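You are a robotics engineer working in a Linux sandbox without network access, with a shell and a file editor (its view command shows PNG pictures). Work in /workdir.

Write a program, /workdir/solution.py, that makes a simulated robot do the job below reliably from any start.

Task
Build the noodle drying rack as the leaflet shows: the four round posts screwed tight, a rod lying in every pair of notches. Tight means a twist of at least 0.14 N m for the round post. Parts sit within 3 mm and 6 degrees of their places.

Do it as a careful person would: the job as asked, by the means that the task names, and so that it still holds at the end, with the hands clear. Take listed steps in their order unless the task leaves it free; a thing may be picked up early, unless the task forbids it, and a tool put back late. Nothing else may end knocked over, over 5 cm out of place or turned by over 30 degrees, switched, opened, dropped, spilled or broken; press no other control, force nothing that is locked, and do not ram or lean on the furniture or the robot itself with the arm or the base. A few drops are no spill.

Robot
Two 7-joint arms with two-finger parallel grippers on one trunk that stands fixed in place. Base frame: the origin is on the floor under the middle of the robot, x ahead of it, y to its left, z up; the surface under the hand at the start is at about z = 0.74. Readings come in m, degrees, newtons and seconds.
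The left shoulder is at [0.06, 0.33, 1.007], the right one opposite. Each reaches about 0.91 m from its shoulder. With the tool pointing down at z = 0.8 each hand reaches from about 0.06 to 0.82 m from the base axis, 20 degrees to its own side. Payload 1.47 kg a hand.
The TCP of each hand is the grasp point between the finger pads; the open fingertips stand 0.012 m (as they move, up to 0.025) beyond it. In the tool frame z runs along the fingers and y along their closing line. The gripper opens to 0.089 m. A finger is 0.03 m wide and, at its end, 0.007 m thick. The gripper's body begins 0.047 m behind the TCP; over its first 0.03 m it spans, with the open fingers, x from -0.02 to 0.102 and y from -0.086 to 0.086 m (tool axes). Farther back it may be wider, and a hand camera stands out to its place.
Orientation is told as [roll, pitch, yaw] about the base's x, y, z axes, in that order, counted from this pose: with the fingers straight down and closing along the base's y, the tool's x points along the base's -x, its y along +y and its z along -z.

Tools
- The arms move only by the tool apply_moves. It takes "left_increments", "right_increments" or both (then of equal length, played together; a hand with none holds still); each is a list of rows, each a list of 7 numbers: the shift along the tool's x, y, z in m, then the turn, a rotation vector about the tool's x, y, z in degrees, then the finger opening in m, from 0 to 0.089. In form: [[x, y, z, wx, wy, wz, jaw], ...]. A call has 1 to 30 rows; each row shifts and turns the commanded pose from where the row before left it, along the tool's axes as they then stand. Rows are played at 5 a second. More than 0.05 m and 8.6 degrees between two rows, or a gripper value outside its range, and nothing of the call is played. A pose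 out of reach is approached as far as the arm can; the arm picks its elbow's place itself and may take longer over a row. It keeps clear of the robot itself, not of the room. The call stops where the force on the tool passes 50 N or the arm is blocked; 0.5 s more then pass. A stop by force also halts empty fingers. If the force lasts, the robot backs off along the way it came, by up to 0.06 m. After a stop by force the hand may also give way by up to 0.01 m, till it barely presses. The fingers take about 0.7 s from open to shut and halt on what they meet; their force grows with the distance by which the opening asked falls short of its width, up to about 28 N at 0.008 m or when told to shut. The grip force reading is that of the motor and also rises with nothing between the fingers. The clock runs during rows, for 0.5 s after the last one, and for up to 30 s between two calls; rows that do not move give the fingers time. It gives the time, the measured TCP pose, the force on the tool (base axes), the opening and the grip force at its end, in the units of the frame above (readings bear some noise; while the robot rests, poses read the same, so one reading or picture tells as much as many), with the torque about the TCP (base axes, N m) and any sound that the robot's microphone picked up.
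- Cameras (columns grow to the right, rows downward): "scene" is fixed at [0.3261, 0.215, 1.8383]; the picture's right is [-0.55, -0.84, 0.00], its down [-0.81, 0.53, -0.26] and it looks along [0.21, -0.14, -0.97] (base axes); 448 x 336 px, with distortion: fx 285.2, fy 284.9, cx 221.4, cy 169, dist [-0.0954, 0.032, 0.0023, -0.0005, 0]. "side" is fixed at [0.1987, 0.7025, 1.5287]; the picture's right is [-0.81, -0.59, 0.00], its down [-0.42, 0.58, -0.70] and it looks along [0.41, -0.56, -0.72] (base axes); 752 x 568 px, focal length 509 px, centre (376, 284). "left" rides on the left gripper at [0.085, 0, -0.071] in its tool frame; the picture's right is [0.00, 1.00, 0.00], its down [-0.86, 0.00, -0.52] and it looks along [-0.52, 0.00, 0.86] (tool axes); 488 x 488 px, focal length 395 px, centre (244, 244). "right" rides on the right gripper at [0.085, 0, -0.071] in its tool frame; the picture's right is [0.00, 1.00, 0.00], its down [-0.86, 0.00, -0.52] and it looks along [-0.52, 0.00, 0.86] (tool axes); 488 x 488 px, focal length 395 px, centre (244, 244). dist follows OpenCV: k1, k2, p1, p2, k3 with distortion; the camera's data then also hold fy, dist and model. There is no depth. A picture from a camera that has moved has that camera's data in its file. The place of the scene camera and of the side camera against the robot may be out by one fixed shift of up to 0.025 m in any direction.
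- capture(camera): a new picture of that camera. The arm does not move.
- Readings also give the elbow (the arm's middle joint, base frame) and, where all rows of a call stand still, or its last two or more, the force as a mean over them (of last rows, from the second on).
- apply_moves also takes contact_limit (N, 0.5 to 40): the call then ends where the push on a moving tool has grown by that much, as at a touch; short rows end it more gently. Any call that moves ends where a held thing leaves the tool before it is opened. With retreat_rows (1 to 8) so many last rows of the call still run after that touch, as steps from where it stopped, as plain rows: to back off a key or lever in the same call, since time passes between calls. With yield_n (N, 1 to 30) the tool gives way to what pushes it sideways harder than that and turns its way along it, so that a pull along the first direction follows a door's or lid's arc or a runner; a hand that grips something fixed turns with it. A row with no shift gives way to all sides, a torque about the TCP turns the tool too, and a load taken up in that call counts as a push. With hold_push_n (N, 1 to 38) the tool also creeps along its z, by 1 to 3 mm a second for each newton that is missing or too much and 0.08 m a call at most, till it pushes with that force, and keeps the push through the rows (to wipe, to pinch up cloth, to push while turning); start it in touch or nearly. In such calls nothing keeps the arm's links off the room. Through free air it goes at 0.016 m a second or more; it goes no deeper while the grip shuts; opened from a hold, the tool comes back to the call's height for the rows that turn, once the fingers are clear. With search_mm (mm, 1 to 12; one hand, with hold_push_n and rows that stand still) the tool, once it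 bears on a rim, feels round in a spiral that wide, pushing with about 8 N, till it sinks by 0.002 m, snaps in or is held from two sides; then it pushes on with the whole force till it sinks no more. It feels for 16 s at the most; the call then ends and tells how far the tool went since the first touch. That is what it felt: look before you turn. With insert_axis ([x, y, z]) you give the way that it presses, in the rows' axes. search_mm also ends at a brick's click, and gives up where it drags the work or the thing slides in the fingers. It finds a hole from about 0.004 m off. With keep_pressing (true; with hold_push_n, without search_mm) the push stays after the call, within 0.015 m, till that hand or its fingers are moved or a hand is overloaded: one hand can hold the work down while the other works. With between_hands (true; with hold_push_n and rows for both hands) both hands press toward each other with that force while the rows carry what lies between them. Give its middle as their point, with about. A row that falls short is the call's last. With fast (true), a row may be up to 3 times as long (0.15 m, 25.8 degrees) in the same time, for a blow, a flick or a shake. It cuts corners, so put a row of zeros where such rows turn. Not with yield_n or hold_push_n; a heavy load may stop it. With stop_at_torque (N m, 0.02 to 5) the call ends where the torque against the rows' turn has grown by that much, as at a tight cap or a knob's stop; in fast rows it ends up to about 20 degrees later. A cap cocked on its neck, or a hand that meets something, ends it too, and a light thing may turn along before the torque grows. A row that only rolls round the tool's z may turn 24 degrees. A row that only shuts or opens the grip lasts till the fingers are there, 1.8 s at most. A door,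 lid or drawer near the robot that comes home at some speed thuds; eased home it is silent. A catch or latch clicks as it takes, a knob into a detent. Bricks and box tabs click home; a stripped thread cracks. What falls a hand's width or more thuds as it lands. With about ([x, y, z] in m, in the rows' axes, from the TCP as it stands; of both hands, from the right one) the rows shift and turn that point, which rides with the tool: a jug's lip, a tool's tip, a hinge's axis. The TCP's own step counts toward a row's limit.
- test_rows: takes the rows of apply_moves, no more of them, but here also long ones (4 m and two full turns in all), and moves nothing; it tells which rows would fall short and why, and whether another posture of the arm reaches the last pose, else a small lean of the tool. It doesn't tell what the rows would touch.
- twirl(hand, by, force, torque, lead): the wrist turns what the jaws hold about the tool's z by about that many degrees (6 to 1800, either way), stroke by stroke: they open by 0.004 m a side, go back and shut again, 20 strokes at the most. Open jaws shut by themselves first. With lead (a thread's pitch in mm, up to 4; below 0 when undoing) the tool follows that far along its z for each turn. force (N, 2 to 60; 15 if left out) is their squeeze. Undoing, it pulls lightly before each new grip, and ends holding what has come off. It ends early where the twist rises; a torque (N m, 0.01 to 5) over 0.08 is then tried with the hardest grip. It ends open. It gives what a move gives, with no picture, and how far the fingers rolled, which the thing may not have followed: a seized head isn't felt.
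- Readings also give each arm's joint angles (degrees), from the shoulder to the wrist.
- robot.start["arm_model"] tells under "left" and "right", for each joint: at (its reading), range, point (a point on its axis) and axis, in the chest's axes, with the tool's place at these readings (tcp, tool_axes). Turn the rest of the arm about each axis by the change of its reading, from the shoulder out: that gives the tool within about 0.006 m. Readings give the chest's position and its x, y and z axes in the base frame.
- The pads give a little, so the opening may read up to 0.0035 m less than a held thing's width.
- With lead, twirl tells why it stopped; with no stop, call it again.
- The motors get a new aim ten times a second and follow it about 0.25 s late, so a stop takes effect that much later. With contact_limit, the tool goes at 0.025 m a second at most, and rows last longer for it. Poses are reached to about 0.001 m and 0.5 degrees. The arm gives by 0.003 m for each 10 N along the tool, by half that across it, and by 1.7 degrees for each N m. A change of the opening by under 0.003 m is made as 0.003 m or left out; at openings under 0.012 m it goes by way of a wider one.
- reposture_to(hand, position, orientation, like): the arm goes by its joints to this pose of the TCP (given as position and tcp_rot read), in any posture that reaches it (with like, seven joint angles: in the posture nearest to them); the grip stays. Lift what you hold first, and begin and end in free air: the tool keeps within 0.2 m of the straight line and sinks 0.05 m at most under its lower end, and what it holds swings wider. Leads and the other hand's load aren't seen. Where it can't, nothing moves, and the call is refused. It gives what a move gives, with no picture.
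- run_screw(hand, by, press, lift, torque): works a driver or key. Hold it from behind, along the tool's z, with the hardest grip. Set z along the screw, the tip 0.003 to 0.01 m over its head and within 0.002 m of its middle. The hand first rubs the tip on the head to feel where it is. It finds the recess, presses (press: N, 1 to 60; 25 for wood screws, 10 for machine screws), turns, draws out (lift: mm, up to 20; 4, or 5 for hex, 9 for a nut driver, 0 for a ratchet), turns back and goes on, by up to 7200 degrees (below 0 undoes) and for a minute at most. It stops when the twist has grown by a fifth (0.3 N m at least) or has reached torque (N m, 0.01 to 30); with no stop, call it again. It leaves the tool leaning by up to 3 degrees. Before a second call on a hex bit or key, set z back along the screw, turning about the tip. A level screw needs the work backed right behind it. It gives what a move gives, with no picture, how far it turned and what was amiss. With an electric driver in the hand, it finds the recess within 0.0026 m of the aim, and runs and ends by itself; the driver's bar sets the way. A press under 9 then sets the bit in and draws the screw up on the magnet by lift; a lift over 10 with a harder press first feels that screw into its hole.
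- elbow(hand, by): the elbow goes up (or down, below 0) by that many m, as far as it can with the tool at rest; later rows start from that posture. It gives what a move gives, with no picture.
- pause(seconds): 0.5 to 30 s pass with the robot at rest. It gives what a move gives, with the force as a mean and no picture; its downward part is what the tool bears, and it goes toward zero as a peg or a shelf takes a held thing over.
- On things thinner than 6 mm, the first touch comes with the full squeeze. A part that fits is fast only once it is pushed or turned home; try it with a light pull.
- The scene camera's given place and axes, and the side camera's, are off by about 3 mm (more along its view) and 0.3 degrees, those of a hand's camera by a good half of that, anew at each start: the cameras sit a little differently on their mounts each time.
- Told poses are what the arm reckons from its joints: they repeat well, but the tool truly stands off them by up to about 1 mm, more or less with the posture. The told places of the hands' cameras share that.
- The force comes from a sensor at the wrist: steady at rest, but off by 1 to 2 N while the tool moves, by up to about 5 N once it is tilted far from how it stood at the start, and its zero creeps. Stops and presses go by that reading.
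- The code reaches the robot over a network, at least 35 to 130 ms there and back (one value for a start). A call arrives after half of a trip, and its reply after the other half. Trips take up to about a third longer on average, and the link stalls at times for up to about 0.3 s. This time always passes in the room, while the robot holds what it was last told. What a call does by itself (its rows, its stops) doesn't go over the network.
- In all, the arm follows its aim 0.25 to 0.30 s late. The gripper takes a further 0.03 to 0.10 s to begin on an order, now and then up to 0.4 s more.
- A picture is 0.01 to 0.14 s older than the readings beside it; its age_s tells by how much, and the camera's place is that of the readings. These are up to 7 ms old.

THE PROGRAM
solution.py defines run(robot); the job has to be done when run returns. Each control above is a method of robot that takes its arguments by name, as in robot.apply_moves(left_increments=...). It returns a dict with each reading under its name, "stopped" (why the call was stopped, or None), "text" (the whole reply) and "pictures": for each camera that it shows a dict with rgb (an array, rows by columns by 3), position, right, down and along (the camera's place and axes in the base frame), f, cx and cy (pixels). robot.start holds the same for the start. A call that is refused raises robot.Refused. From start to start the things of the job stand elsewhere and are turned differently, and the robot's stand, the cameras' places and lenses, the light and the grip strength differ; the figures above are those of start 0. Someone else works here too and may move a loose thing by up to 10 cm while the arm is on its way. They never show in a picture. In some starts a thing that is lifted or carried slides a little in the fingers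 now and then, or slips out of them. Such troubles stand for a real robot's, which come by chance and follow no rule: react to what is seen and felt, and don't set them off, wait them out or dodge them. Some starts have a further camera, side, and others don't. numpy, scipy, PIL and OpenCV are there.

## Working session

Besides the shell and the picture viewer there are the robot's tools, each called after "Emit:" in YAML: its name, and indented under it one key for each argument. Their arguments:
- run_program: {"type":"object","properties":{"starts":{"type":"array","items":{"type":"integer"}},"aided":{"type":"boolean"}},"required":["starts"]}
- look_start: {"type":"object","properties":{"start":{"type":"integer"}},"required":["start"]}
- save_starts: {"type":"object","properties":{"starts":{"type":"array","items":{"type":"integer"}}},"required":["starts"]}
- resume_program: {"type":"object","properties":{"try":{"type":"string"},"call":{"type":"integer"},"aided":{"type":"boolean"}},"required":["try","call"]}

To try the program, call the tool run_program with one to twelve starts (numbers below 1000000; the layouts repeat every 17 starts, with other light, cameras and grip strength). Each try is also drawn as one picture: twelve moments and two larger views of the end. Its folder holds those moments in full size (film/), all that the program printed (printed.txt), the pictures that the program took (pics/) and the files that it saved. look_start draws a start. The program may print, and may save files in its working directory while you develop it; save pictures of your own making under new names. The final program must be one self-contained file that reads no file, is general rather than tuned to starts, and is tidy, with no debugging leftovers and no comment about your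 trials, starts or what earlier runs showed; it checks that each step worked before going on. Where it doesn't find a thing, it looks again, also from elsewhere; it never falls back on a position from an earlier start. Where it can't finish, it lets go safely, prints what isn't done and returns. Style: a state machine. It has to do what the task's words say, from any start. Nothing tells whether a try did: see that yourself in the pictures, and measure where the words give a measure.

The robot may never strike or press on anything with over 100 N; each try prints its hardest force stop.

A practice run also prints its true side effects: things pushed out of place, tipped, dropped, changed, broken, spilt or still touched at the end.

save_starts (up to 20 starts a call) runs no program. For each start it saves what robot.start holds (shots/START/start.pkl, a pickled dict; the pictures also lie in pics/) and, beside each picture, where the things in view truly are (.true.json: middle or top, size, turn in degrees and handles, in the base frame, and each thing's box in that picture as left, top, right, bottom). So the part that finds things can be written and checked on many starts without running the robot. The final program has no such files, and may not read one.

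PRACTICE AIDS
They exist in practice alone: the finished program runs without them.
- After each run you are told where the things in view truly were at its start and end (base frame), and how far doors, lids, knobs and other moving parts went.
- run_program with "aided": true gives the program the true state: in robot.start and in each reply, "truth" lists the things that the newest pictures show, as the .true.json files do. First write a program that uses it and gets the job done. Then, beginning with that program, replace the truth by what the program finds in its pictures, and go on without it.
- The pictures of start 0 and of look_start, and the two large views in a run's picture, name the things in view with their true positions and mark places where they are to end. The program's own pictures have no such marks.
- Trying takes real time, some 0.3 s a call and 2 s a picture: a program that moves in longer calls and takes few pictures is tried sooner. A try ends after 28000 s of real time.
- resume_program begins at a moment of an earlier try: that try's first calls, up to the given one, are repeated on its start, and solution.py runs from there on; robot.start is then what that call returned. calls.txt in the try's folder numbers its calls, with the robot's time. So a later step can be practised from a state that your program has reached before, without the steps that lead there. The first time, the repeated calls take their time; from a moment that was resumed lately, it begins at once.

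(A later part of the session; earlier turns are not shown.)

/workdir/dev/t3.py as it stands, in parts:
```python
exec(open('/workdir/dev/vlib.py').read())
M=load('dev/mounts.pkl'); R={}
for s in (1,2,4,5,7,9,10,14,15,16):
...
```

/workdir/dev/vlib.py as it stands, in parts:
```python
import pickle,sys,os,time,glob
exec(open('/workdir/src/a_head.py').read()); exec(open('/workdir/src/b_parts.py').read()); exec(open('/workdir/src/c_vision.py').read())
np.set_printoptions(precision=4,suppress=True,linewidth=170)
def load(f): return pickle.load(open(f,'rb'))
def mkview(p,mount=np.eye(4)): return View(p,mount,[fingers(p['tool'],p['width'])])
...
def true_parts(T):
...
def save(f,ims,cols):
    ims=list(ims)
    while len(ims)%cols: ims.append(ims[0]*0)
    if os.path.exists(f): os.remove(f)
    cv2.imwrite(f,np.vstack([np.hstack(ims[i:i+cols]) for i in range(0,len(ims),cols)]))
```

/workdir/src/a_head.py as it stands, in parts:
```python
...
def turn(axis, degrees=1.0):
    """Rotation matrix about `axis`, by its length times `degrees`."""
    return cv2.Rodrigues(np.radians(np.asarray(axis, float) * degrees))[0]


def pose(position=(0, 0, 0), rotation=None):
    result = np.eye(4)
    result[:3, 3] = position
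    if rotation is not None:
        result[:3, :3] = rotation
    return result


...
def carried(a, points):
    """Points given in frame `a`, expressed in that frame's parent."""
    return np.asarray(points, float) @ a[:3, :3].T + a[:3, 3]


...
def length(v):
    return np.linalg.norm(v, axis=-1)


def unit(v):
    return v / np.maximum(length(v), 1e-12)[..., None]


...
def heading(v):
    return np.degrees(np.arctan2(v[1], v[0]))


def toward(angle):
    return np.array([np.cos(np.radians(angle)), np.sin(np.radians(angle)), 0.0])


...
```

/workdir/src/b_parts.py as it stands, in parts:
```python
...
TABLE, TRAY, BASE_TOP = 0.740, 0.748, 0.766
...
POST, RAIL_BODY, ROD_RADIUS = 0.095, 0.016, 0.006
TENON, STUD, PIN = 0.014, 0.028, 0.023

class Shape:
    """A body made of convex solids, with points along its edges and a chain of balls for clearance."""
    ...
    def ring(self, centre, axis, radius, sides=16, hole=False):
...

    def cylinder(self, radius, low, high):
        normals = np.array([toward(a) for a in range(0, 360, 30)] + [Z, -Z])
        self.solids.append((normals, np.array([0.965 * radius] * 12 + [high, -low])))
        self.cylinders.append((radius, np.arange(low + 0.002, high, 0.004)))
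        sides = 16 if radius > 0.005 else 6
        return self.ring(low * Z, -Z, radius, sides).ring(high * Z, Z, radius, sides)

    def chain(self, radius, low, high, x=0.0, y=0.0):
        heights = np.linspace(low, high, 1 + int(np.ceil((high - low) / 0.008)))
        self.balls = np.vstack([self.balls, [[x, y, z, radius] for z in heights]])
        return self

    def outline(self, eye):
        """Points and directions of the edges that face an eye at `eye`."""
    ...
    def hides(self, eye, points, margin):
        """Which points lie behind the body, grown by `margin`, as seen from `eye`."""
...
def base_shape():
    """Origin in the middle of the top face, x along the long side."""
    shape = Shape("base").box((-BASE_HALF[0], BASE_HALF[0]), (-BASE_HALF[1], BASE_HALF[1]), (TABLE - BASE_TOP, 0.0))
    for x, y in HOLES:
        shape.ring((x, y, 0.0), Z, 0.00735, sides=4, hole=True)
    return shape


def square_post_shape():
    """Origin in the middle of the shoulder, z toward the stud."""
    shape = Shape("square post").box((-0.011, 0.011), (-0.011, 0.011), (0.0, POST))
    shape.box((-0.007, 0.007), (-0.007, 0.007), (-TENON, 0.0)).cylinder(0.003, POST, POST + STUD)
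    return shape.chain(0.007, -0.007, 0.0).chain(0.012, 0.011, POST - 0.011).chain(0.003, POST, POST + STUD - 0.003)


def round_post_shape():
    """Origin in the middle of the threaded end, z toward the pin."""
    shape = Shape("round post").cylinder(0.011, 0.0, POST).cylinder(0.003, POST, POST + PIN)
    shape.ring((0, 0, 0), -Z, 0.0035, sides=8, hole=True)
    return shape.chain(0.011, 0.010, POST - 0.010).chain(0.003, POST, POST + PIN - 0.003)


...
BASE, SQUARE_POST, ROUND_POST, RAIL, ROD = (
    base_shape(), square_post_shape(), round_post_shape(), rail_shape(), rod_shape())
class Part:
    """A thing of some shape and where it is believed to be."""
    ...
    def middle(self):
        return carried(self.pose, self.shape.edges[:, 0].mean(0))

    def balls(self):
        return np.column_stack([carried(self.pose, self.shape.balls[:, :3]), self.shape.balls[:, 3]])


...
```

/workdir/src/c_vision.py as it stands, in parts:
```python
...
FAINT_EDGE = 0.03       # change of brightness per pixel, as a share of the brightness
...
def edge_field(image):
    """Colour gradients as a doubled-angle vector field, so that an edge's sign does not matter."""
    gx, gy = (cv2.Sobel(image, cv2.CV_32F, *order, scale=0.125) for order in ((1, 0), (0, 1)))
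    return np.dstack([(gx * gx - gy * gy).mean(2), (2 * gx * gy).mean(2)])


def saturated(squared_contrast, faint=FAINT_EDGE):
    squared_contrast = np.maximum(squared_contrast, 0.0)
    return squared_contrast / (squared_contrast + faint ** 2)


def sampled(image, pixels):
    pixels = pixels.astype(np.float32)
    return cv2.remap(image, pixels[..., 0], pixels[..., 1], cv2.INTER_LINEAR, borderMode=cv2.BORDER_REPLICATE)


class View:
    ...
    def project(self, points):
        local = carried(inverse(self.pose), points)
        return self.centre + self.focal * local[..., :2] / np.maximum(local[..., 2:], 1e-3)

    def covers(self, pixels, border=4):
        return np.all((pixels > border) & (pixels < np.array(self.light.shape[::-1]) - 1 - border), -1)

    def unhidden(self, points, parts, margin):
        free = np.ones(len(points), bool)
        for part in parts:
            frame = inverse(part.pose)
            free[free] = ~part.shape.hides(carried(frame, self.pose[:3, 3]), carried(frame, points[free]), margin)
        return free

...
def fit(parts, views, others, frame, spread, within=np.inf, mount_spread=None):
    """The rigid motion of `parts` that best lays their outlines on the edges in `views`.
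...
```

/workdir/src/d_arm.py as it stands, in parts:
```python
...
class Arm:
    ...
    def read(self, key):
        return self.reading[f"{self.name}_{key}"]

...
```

View /workdir/v/a.png

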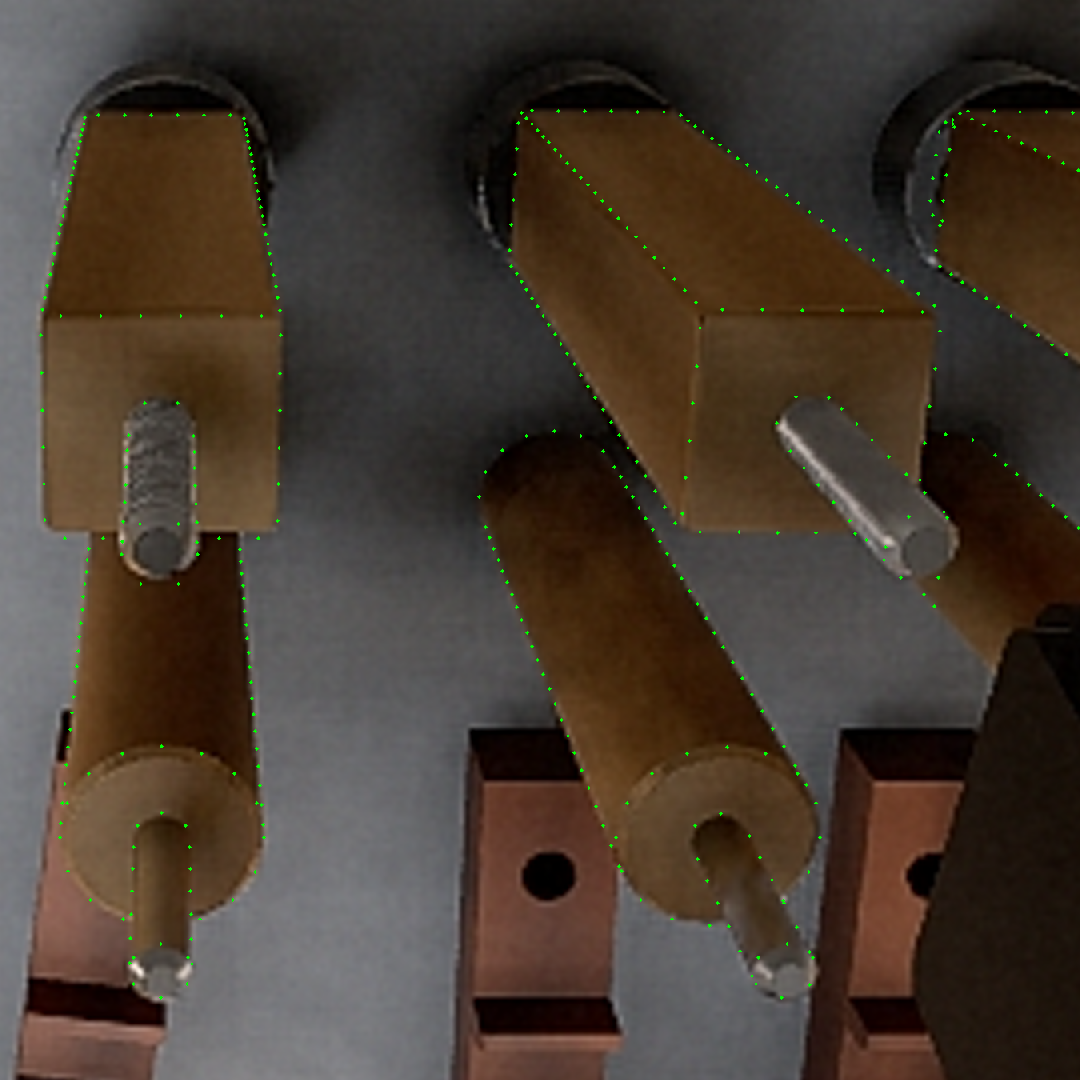

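```bash
cd /workdir; python - <<'EOF'
s=open('src/b_parts.py').read()
s=s.replace("TENON, STUD, PIN = 0.014, 0.028, 0.023","TENON, STUD, PIN = 0.014, 0.028, 0.024")
s=s.replace("def cylinder(self, radius, low, high):","def cylinder(self, radius, low, high, chamfers=(0.0, 0.0)):\n        low, high = low + chamfers[0], high - chamfers[1]")
s=s.replace(".cylinder(0.003, POST, POST + STUD)",".cylinder(0.003, POST, POST + STUD, (0.0, 0.001))")
s=s.replace("""Shape("round post").cylinder(0.011, 0.0, POST).cylinder(0.003, POST, POST + PIN)
    shape.ring((0, 0, 0), -Z, 0.0035, sides=8, hole=True)""","""Shape("round post").cylinder(0.011, 0.0, POST, (0.001, 0.001))
    shape.cylinder(0.003, POST, POST + PIN, (0.0, 0.001))""")
s=s.replace('''        return carried(self.pose, self.shape.edges[:, 0].mean(0))''','''        return carried(self.pose, self.shape.balls[:, :3].mean(0))''')
s=s.replace('''        shape.ring((x, y, 0.0), Z, 0.00735, sides=4, hole=True)
    return shape''','''        shape.ring((x, y, 0.0), Z, 0.00735, sides=4, hole=True)
    return shape.chain(0.0, 0.0, 0.0)''')
open('src/b_parts.py','w').write(s)
EOF
cat > src/c2_search.py <<'EOF'

# ---------------------------------------------------------------- searching the table

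CELL = 0.002
LYING = np.array([[0.0, 0.0, 1.0], [0.0, -1.0, 0.0], [1.0, 0.0, 0.0]])     # z along the table, x up

# How a part can rest: its axes, the height of its origin over what carries it, and the headings to try.
Rest = namedtuple("Rest", "rotation height headings")
STANDING = {SQUARE_POST: Rest(np.eye(3), TENON, range(0, 90, 10)), ROUND_POST: Rest(np.eye(3), 0.0, [0])}
RESTS = {BASE: [Rest(np.eye(3), BASE_TOP - TABLE, np.arange(0, 180, 1.5))],
         SQUARE_POST: [STANDING[SQUARE_POST], Rest(LYING, 0.011, range(0, 360, 4))],
         ROUND_POST: [STANDING[ROUND_POST], Rest(LYING, 0.011, range(0, 360, 4))],
         RAIL: [Rest(LYING, 0.0, range(0, 180, 3)), Rest(LYING @ turn(Z, 90), 0.011, range(0, 360, 3)),
                Rest(LYING @ turn(Z, 180), 0.025, range(0, 180, 3))],
         ROD: [Rest(LYING, 0.011, np.arange(0, 180, 1.5))]}


class Survey:
    """Several views laid onto level planes, where resting parts can be looked for."""

    def __init__(self, views, x_range=(0.24, 0.96), y_range=(-0.76, 0.76)):
        self.views = views
        self.grid = np.dstack(np.meshgrid(np.arange(*x_range, CELL), np.arange(*y_range, CELL), indexing="ij"))
        self.fields, self.maps = {}, {}

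    def layers(self, height):
        """For each view: the cells it spans, its colours there and where they are valid."""
        points = np.dstack([self.grid, np.full(self.grid.shape[:2], height)])
        for view in self.views:
            coarse = points[::4, ::4]
            valid = view.covers(view.project(coarse), 6)
            valid[valid] = view.unhidden(coarse[valid], view.in_hand, 0.003)
            if valid.sum() > 20:
                cells = tuple(slice(4 * index.min(), 4 * index.max() + 1) for index in np.nonzero(valid))
                pixels = view.project(points[cells])
                valid = np.kron(valid, np.ones((4, 4), np.uint8))[cells]
                valid = cv2.erode(valid, np.ones((3, 3))) * view.covers(pixels)
                yield cells, sampled(cv2.GaussianBlur(view.colour, (0, 0), 0.8), pixels), valid

    def colours(self, height):
        total, count = np.zeros((*self.grid.shape[:2], 3)), np.zeros(self.grid.shape[:2])
        for cells, colour, valid in self.layers(height):
            total[cells] += colour * valid[..., None]
            count[cells] += valid
        return total / np.maximum(count, 1)[..., None]

    def edge_map(self, level, sector):
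        """How clearly the views agree on an edge at this height (cm) and heading (steps of 15 degrees)."""
        if level not in self.fields:
            total, count = np.zeros(self.grid.shape, np.float32), np.zeros(self.grid.shape[:2], np.float32)
            for cells, colour, valid in self.layers(level / 100):
                field = edge_field(colour) / (cv2.GaussianBlur(colour.mean(2), (0, 0), 2)[..., None] + 20) ** 2
                total[cells] += unit(field) * (saturated(length(field), 1.5 * FAINT_EDGE) * valid)[..., None]
                count[cells] += valid
            self.fields[level] = total / (count[..., None] + 0.15)
        if (level, sector) not in self.maps:
            agreement = self.fields[level] @ (toward(30.0 * sector)[:2] * (1, -1)).astype(np.float32)
            self.maps[level, sector] = cv2.GaussianBlur(np.maximum(agreement, 0.0), (0, 0), 0.7)
        return self.maps[level, sector]

    def candidates(self, shape, rest, floor, count):
        """The likeliest poses of `shape` resting in this way on something at height `floor`."""
        above = rest.rotation.T @ (3.0 * Z + 0.001 * X)
        points, directions = shape.outline(above)
        keep = ~shape.hides(above, points, -0.0003) & (np.abs(directions @ rest.rotation[2]) < 0.5)
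        points, directions = points[keep] @ rest.rotation.T, directions[keep] @ rest.rotation.T
        groups = [np.flatnonzero((np.abs(directions[:, 0]) > 0.7) == lengthwise) for lengthwise in (True, False)]
        chosen = np.concatenate([group[np.linspace(0, len(group) - 1, size).astype(int)]
                                 for group, size in zip(groups, (40, 24))])
        points, directions = points[chosen], directions[chosen]
        levels = np.rint(100 * (floor + rest.height + points[:, 2])).astype(int)
        rows, columns = self.grid.shape[:2]
        best, best_heading = np.zeros((rows, columns), np.float32), np.zeros((rows, columns))
        for angle in rest.headings:
            total = np.zeros((rows, columns), np.float32)
            steps = np.rint(points @ turn(Z, angle)[:2].T / CELL).astype(int)
            sectors = np.rint((heading(directions.T) + angle) / 15).astype(int) % 12
            for (i, j), level, sector in zip(steps, levels, sectors):
                source = self.edge_map(level, sector)[max(i, 0):max(rows + i, 0), max(j, 0):max(columns + j, 0)]
                total[max(-i, 0):max(-i, 0) + source.shape[0], max(-j, 0):max(-j, 0) + source.shape[1]] += source
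            best_heading[total > best] = angle
            best = np.maximum(best, total)
        peaks = np.argwhere((best == cv2.dilate(best, np.ones((9, 9)))) & (best > 0.12 * len(points)))
        peaks = peaks[np.argsort(-best[tuple(peaks.T)])[:count]]
        return [(best[i, j] / len(points),
                 pose([*self.grid[i, j], floor + rest.height], turn(Z, best_heading[i, j]) @ rest.rotation))
                for i, j in peaks]


def tint(part, views):
    """How warm and how red the part's place looks, as two colour ratios."""
    colours = []
    for view in views:
        points = part.balls()[:, :3]
        points = points[view.covers(view.project(points)) & view.unhidden(points, view.in_hand, 0.002)]
        if len(points):
            colours.append(sampled(view.colour, view.project(points)[None])[0])
    red, green, blue = np.concatenate(colours or [np.ones((1, 3))]).T + 1.0
    return np.median((red - blue) / (red + blue)), np.median((red - green) / (red + green))


def overlap(a, b):
    """How deep two parts reach into each other (below zero: the gap between them)."""
    first, second = a.balls(), b.balls()
    return (first[:, 3:] + second[:, 3] - length(first[:, None, :3] - second[:, :3])).max()

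EOF
echo "exec(open('/workdir/src/c2_search.py').read())" >> dev/vlib.py
cat > dev/t4.py <<'EOF'
exec(open('/workdir/dev/vlib.py').read())
for s in [int(a) for a in sys.argv[1:]]:
    D=load(f'runs/015_start{s}/data.pkl'); P0=true_parts(D['truth'])
    V=[mkview(p) for p in D['views'] if p['tag']=='survey']; S=Survey(V)
    for sh,ri,fl,n in ((BASE,0,TABLE,2),(RAIL,0,0.746,6),(RAIL,1,0.744,3),(ROD,0,0.748,10),(SQUARE_POST,0,TRAY,6),(ROUND_POST,0,TRAY,6),(SQUARE_POST,1,0.744,3),(ROUND_POST,1,0.744,3)):
        t=time.time(); C=S.candidates(sh,RESTS[sh][ri],fl,n); t1=time.time()-t; out=''
        for sc,q in C:
            p=Part(sh,q); f=fit([p],V,[],pose(p.middle),[.003,.003,0.003,1,1,1.5]); p.pose=f.motion@q
            d=min(length(p.middle-o.middle) for o in P0 if o.shape is sh)*1000; w,r=tint(p,V)
            out+=f"[{sc:.2f} {f.score:.2f} d{d:.0f} w{w:.2f} r{r:.2f}]"
        print(s,sh.name,ri,f'{t1:.1f}s {time.time()-t:.1f}s',out)
EOF
python dev/t4.py 1 5
```

```text
1 base 0 0.8s 1.0s [0.57 0.73 d2 w0.26 r0.10][0.47 0.45 d303 w-0.01 r-0.01]
1 rail 0 0.6s 1.0s [0.52 0.78 d4 w0.34 r0.21][0.51 0.80 d3 w0.34 r0.21][0.47 0.78 d3 w0.34 r0.22][0.46 0.53 d18 w0.34 r0.21][0.46 0.54 d19 w0.35 r0.21][0.45 0.23 d528 w-0.01 r-0.01]
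1 rail 1 0.7s 0.9s [0.41 0.78 d4 w0.41 r0.24][0.40 0.31 d5 w0.35 r0.22][0.40 0.28 d441 w0.21 r0.08]
1 rod 0 0.7s 1.2s [0.68 0.83 d4 w0.24 r0.09][0.65 0.81 d4 w0.23 r0.08][0.65 0.72 d4 w0.22 r0.08][0.65 0.81 d4 w0.23 r0.08][0.64 0.80 d4 w0.23 r0.08][0.64 0.81 d4 w0.23 r0.08][0.63 0.71 d32 w0.22 r0.08][0.63 0.70 d4 w0.23 r0.08][0.57 0.70 d8 w0.22 r0.08][0.56 0.73 d8 w0.23 r0.08]
1 square post 0 0.3s 0.6s [0.47 0.20 d590 w0.01 r-0.00][0.46 0.19 d654 w0.03 r0.01][0.46 0.19 d523 w0.05 r0.02][0.46 0.19 d594 w-0.01 r-0.01][0.46 0.36 d881 w0.14 r0.06][0.46 0.26 d589 w-0.02 r-0.01]
1 round post 0 0.3s 0.5s [0.44 0.30 d880 w0.13 r0.06][0.42 0.78 d4 w0.32 r0.13][0.42 0.25 d44 w0.37 r0.22][0.39 0.80 d4 w0.37 r0.14][0.38 0.35 d846 w0.20 r0.12][0.37 0.43 d917 w0.13 r0.06]
1 square post 1 0.5s 0.6s [0.48 0.39 d626 w-0.01 r-0.01][0.47 0.51 d145 w0.33 r0.21][0.47 0.36 d469 w-0.01 r-0.01]
1 round post 1 0.7s 0.8s [0.53 0.37 d667 w-0.01 r-0.01][0.52 0.50 d128 w0.35 r0.22][0.52 0.45 d618 w-0.01 r-0.01]
5 base 0 0.9s 1.0s [0.48 0.54 d4 w0.23 r0.10][0.46 0.41 d332 w-0.01 r-0.01]
5 rail 0 0.6s 1.1s [0.52 0.73 d3 w0.33 r0.21][0.50 0.74 d3 w0.28 r0.18][0.46 0.26 d413 w-0.01 r-0.01][0.46 0.25 d414 w-0.01 r-0.01][0.45 0.30 d446 w-0.01 r-0.01][0.45 0.22 d416 w-0.01 r-0.01]
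5 rail 1 0.8s 1.0s [0.41 0.35 d422 w-0.01 r-0.01][0.41 0.25 d414 w-0.01 r-0.01][0.41 0.34 d454 w-0.01 r-0.01]
5 rod 0 0.7s 1.2s [0.57 0.59 d6 w0.20 r0.07][0.56 0.59 d6 w0.22 r0.08][0.55 0.56 d10 w0.21 r0.07][0.54 0.54 d35 w0.20 r0.07][0.54 0.60 d7 w0.21 r0.07][0.52 0.60 d7 w0.21 r0.08][0.50 0.58 d13 w0.20 r0.07][0.50 0.60 d6 w0.21 r0.07][0.50 0.50 d44 w0.21 r0.08][0.50 0.55 d18 w0.21 r0.08]
5 square post 0 0.4s 0.6s [0.51 0.19 d619 w-0.01 r-0.01][0.49 0.16 d497 w-0.00 r-0.01][0.49 0.20 d513 w0.01 r0.00][0.49 0.22 d509 w0.07 r0.02][0.49 0.16 d492 w0.01 r-0.00][0.48 0.17 d485 w0.01 r-0.00]
5 round post 0 0.3s 0.5s [0.40 0.80 d4 w0.36 r0.14][0.40 0.30 d885 w0.13 r0.09][0.39 0.74 d4 w0.34 r0.13][0.38 0.77 d4 w0.31 r0.12][0.36 0.76 d4 w0.33 r0.12][0.36 0.35 d81 w0.04 r0.01]
5 square post 1 0.5s 0.7s [0.49 0.46 d520 w-0.01 r-0.01][0.48 0.48 d551 w-0.01 r-0.01][0.48 0.46 d546 w-0.01 r-0.01]
5 round post 1 0.8s 0.9s [0.53 0.53 d108 w0.22 r0.16][0.53 0.55 d134 w0.28 r0.18][0.51 0.53 d165 w0.30 r0.20]
```

```bash
cd /workdir; cat > dev/t5.py <<'EOF'
exec(open('/workdir/dev/vlib.py').read())
M=load('dev/mounts.pkl'); ims=[]
for s in (1,2,4,5,7,9,10,14,15,16):
    D=load(f'runs/015_start{s}/data.pkl'); P0=true_parts(D['truth']); out=f'{s:2d}'
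    for arm in('left','right'):
        V=[mkview(p,M[s,arm]) for p in D['views'] if p['tag']=='survey' and p['arm']==arm]
        c=np.concatenate([v.colour[:280:4,::4].reshape(-1,3) for v in V])+1; w=(c[:,0]-c[:,2])/(c[:,0]+c[:,2]); r=(c[:,0]-c[:,1])/(c[:,0]+c[:,1]); k=w>0.12
        g=(w<0.1)&(c.sum(1)>200)
        out+=f' | table {np.median(w[k]):.2f} {np.median(r[k]):.3f} grey {np.median(w[g]):.2f} {np.median(r[g]):.3f}'
        for sh in ((ROD,BASE) if arm=='left' else (RAIL,SQUARE_POST,ROUND_POST)):
            t=np.array([tint(p,V) for p in P0 if p.shape is sh]); out+=f' {sh.name[:3]} w{t[:,0].min():.2f} r{t[:,1].min():.2f}-{t[:,1].max():.2f}'
    print(out)
    if s in (1,2,4,7,9,10,14,16):
        V=[mkview(p,M[s,p['arm']]) for p in D['views'] if p['tag']=='survey']
        im=Survey(V).colours(0.748)[::-1,::-1,::-1].astype(np.uint8).copy(); cv2.putText(im,str(s),(5,20),0,0.7,(0,255,255)); ims.append(im)
save('v/a.png',ims,2)
EOF
python dev/t5.py
```

```text
 1 | table 0.27 0.112 grey -0.00 -0.005 rod w0.23 r0.08-0.09 bas w0.26 r0.11-0.11 | table 0.30 0.119 grey 0.01 -0.005 rai w0.34 r0.21-0.24 squ w0.35 r0.14-0.15 rou w0.32 r0.13-0.14
 2 | table 0.24 0.101 grey -0.01 -0.006 rod w0.21 r0.07-0.08 bas w0.24 r0.10-0.10 | table 0.29 0.125 grey -0.01 0.000 rai w0.34 r0.23-0.25 squ w0.33 r0.14-0.16 rou w0.29 r0.13-0.16
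 4 | table 0.26 0.111 grey 0.05 0.018 rod w0.20 r0.07-0.09 bas w0.24 r0.10-0.10 | table 0.27 0.105 grey -0.05 -0.027 rai w0.23 r0.16-0.17 squ w0.29 r0.11-0.13 rou w0.29 r0.11-0.13
 5 | table 0.26 0.109 grey 0.05 0.015 rod w0.20 r0.07-0.08 bas w0.24 r0.10-0.10 | table 0.28 0.113 grey -0.02 -0.014 rai w0.26 r0.18-0.23 squ w0.32 r0.12-0.14 rou w0.30 r0.12-0.14
 7 | table 0.24 0.099 grey -0.01 -0.010 rod w0.18 r0.06-0.07 bas w0.24 r0.09-0.09 | table 0.27 0.118 grey -0.03 -0.007 rai w0.24 r0.18-0.18 squ w0.29 r0.12-0.16 rou w0.28 r0.12-0.14
 9 | table 0.19 0.089 grey -0.03 -0.011 rod w0.15 r0.06-0.06 bas w0.18 r0.08-0.08 | table 0.25 0.107 grey -0.02 -0.011 rai w0.25 r0.18-0.24 squ w0.29 r0.12-0.13 rou w0.28 r0.12-0.12
10 | table 0.15 0.054 grey -0.06 -0.039 rod w0.09 r0.02-0.02 bas w0.14 r0.05-0.05 | table 0.25 0.119 grey -0.03 -0.004 rai w0.25 r0.19-0.20 squ w0.25 r0.11-0.16 rou w0.28 r0.13-0.15
14 | table 0.29 0.117 grey 0.03 0.005 rod w0.24 r0.08-0.09 bas w0.30 r0.12-0.12 | table 0.30 0.119 grey 0.00 -0.004 rai w0.29 r0.19-0.20 squ w0.29 r0.11-0.15 rou w0.33 r0.13-0.14
15 | table 0.25 0.109 grey -0.02 0.000 rod w0.20 r0.08-0.08 bas w0.23 r0.10-0.10 | table 0.26 0.101 grey -0.05 -0.029 rai w0.23 r0.16-0.21 squ w0.23 r0.09-0.14 rou w0.30 r0.11-0.13
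16 | table 0.27 0.122 grey 0.02 0.012 rod w0.22 r0.09-0.09 bas w0.26 r0.11-0.11 | table 0.28 0.121 grey -0.00 0.000 rai w0.26 r0.18-0.21 squ w0.30 r0.13-0.15 rou w0.27 r0.12-0.14
```

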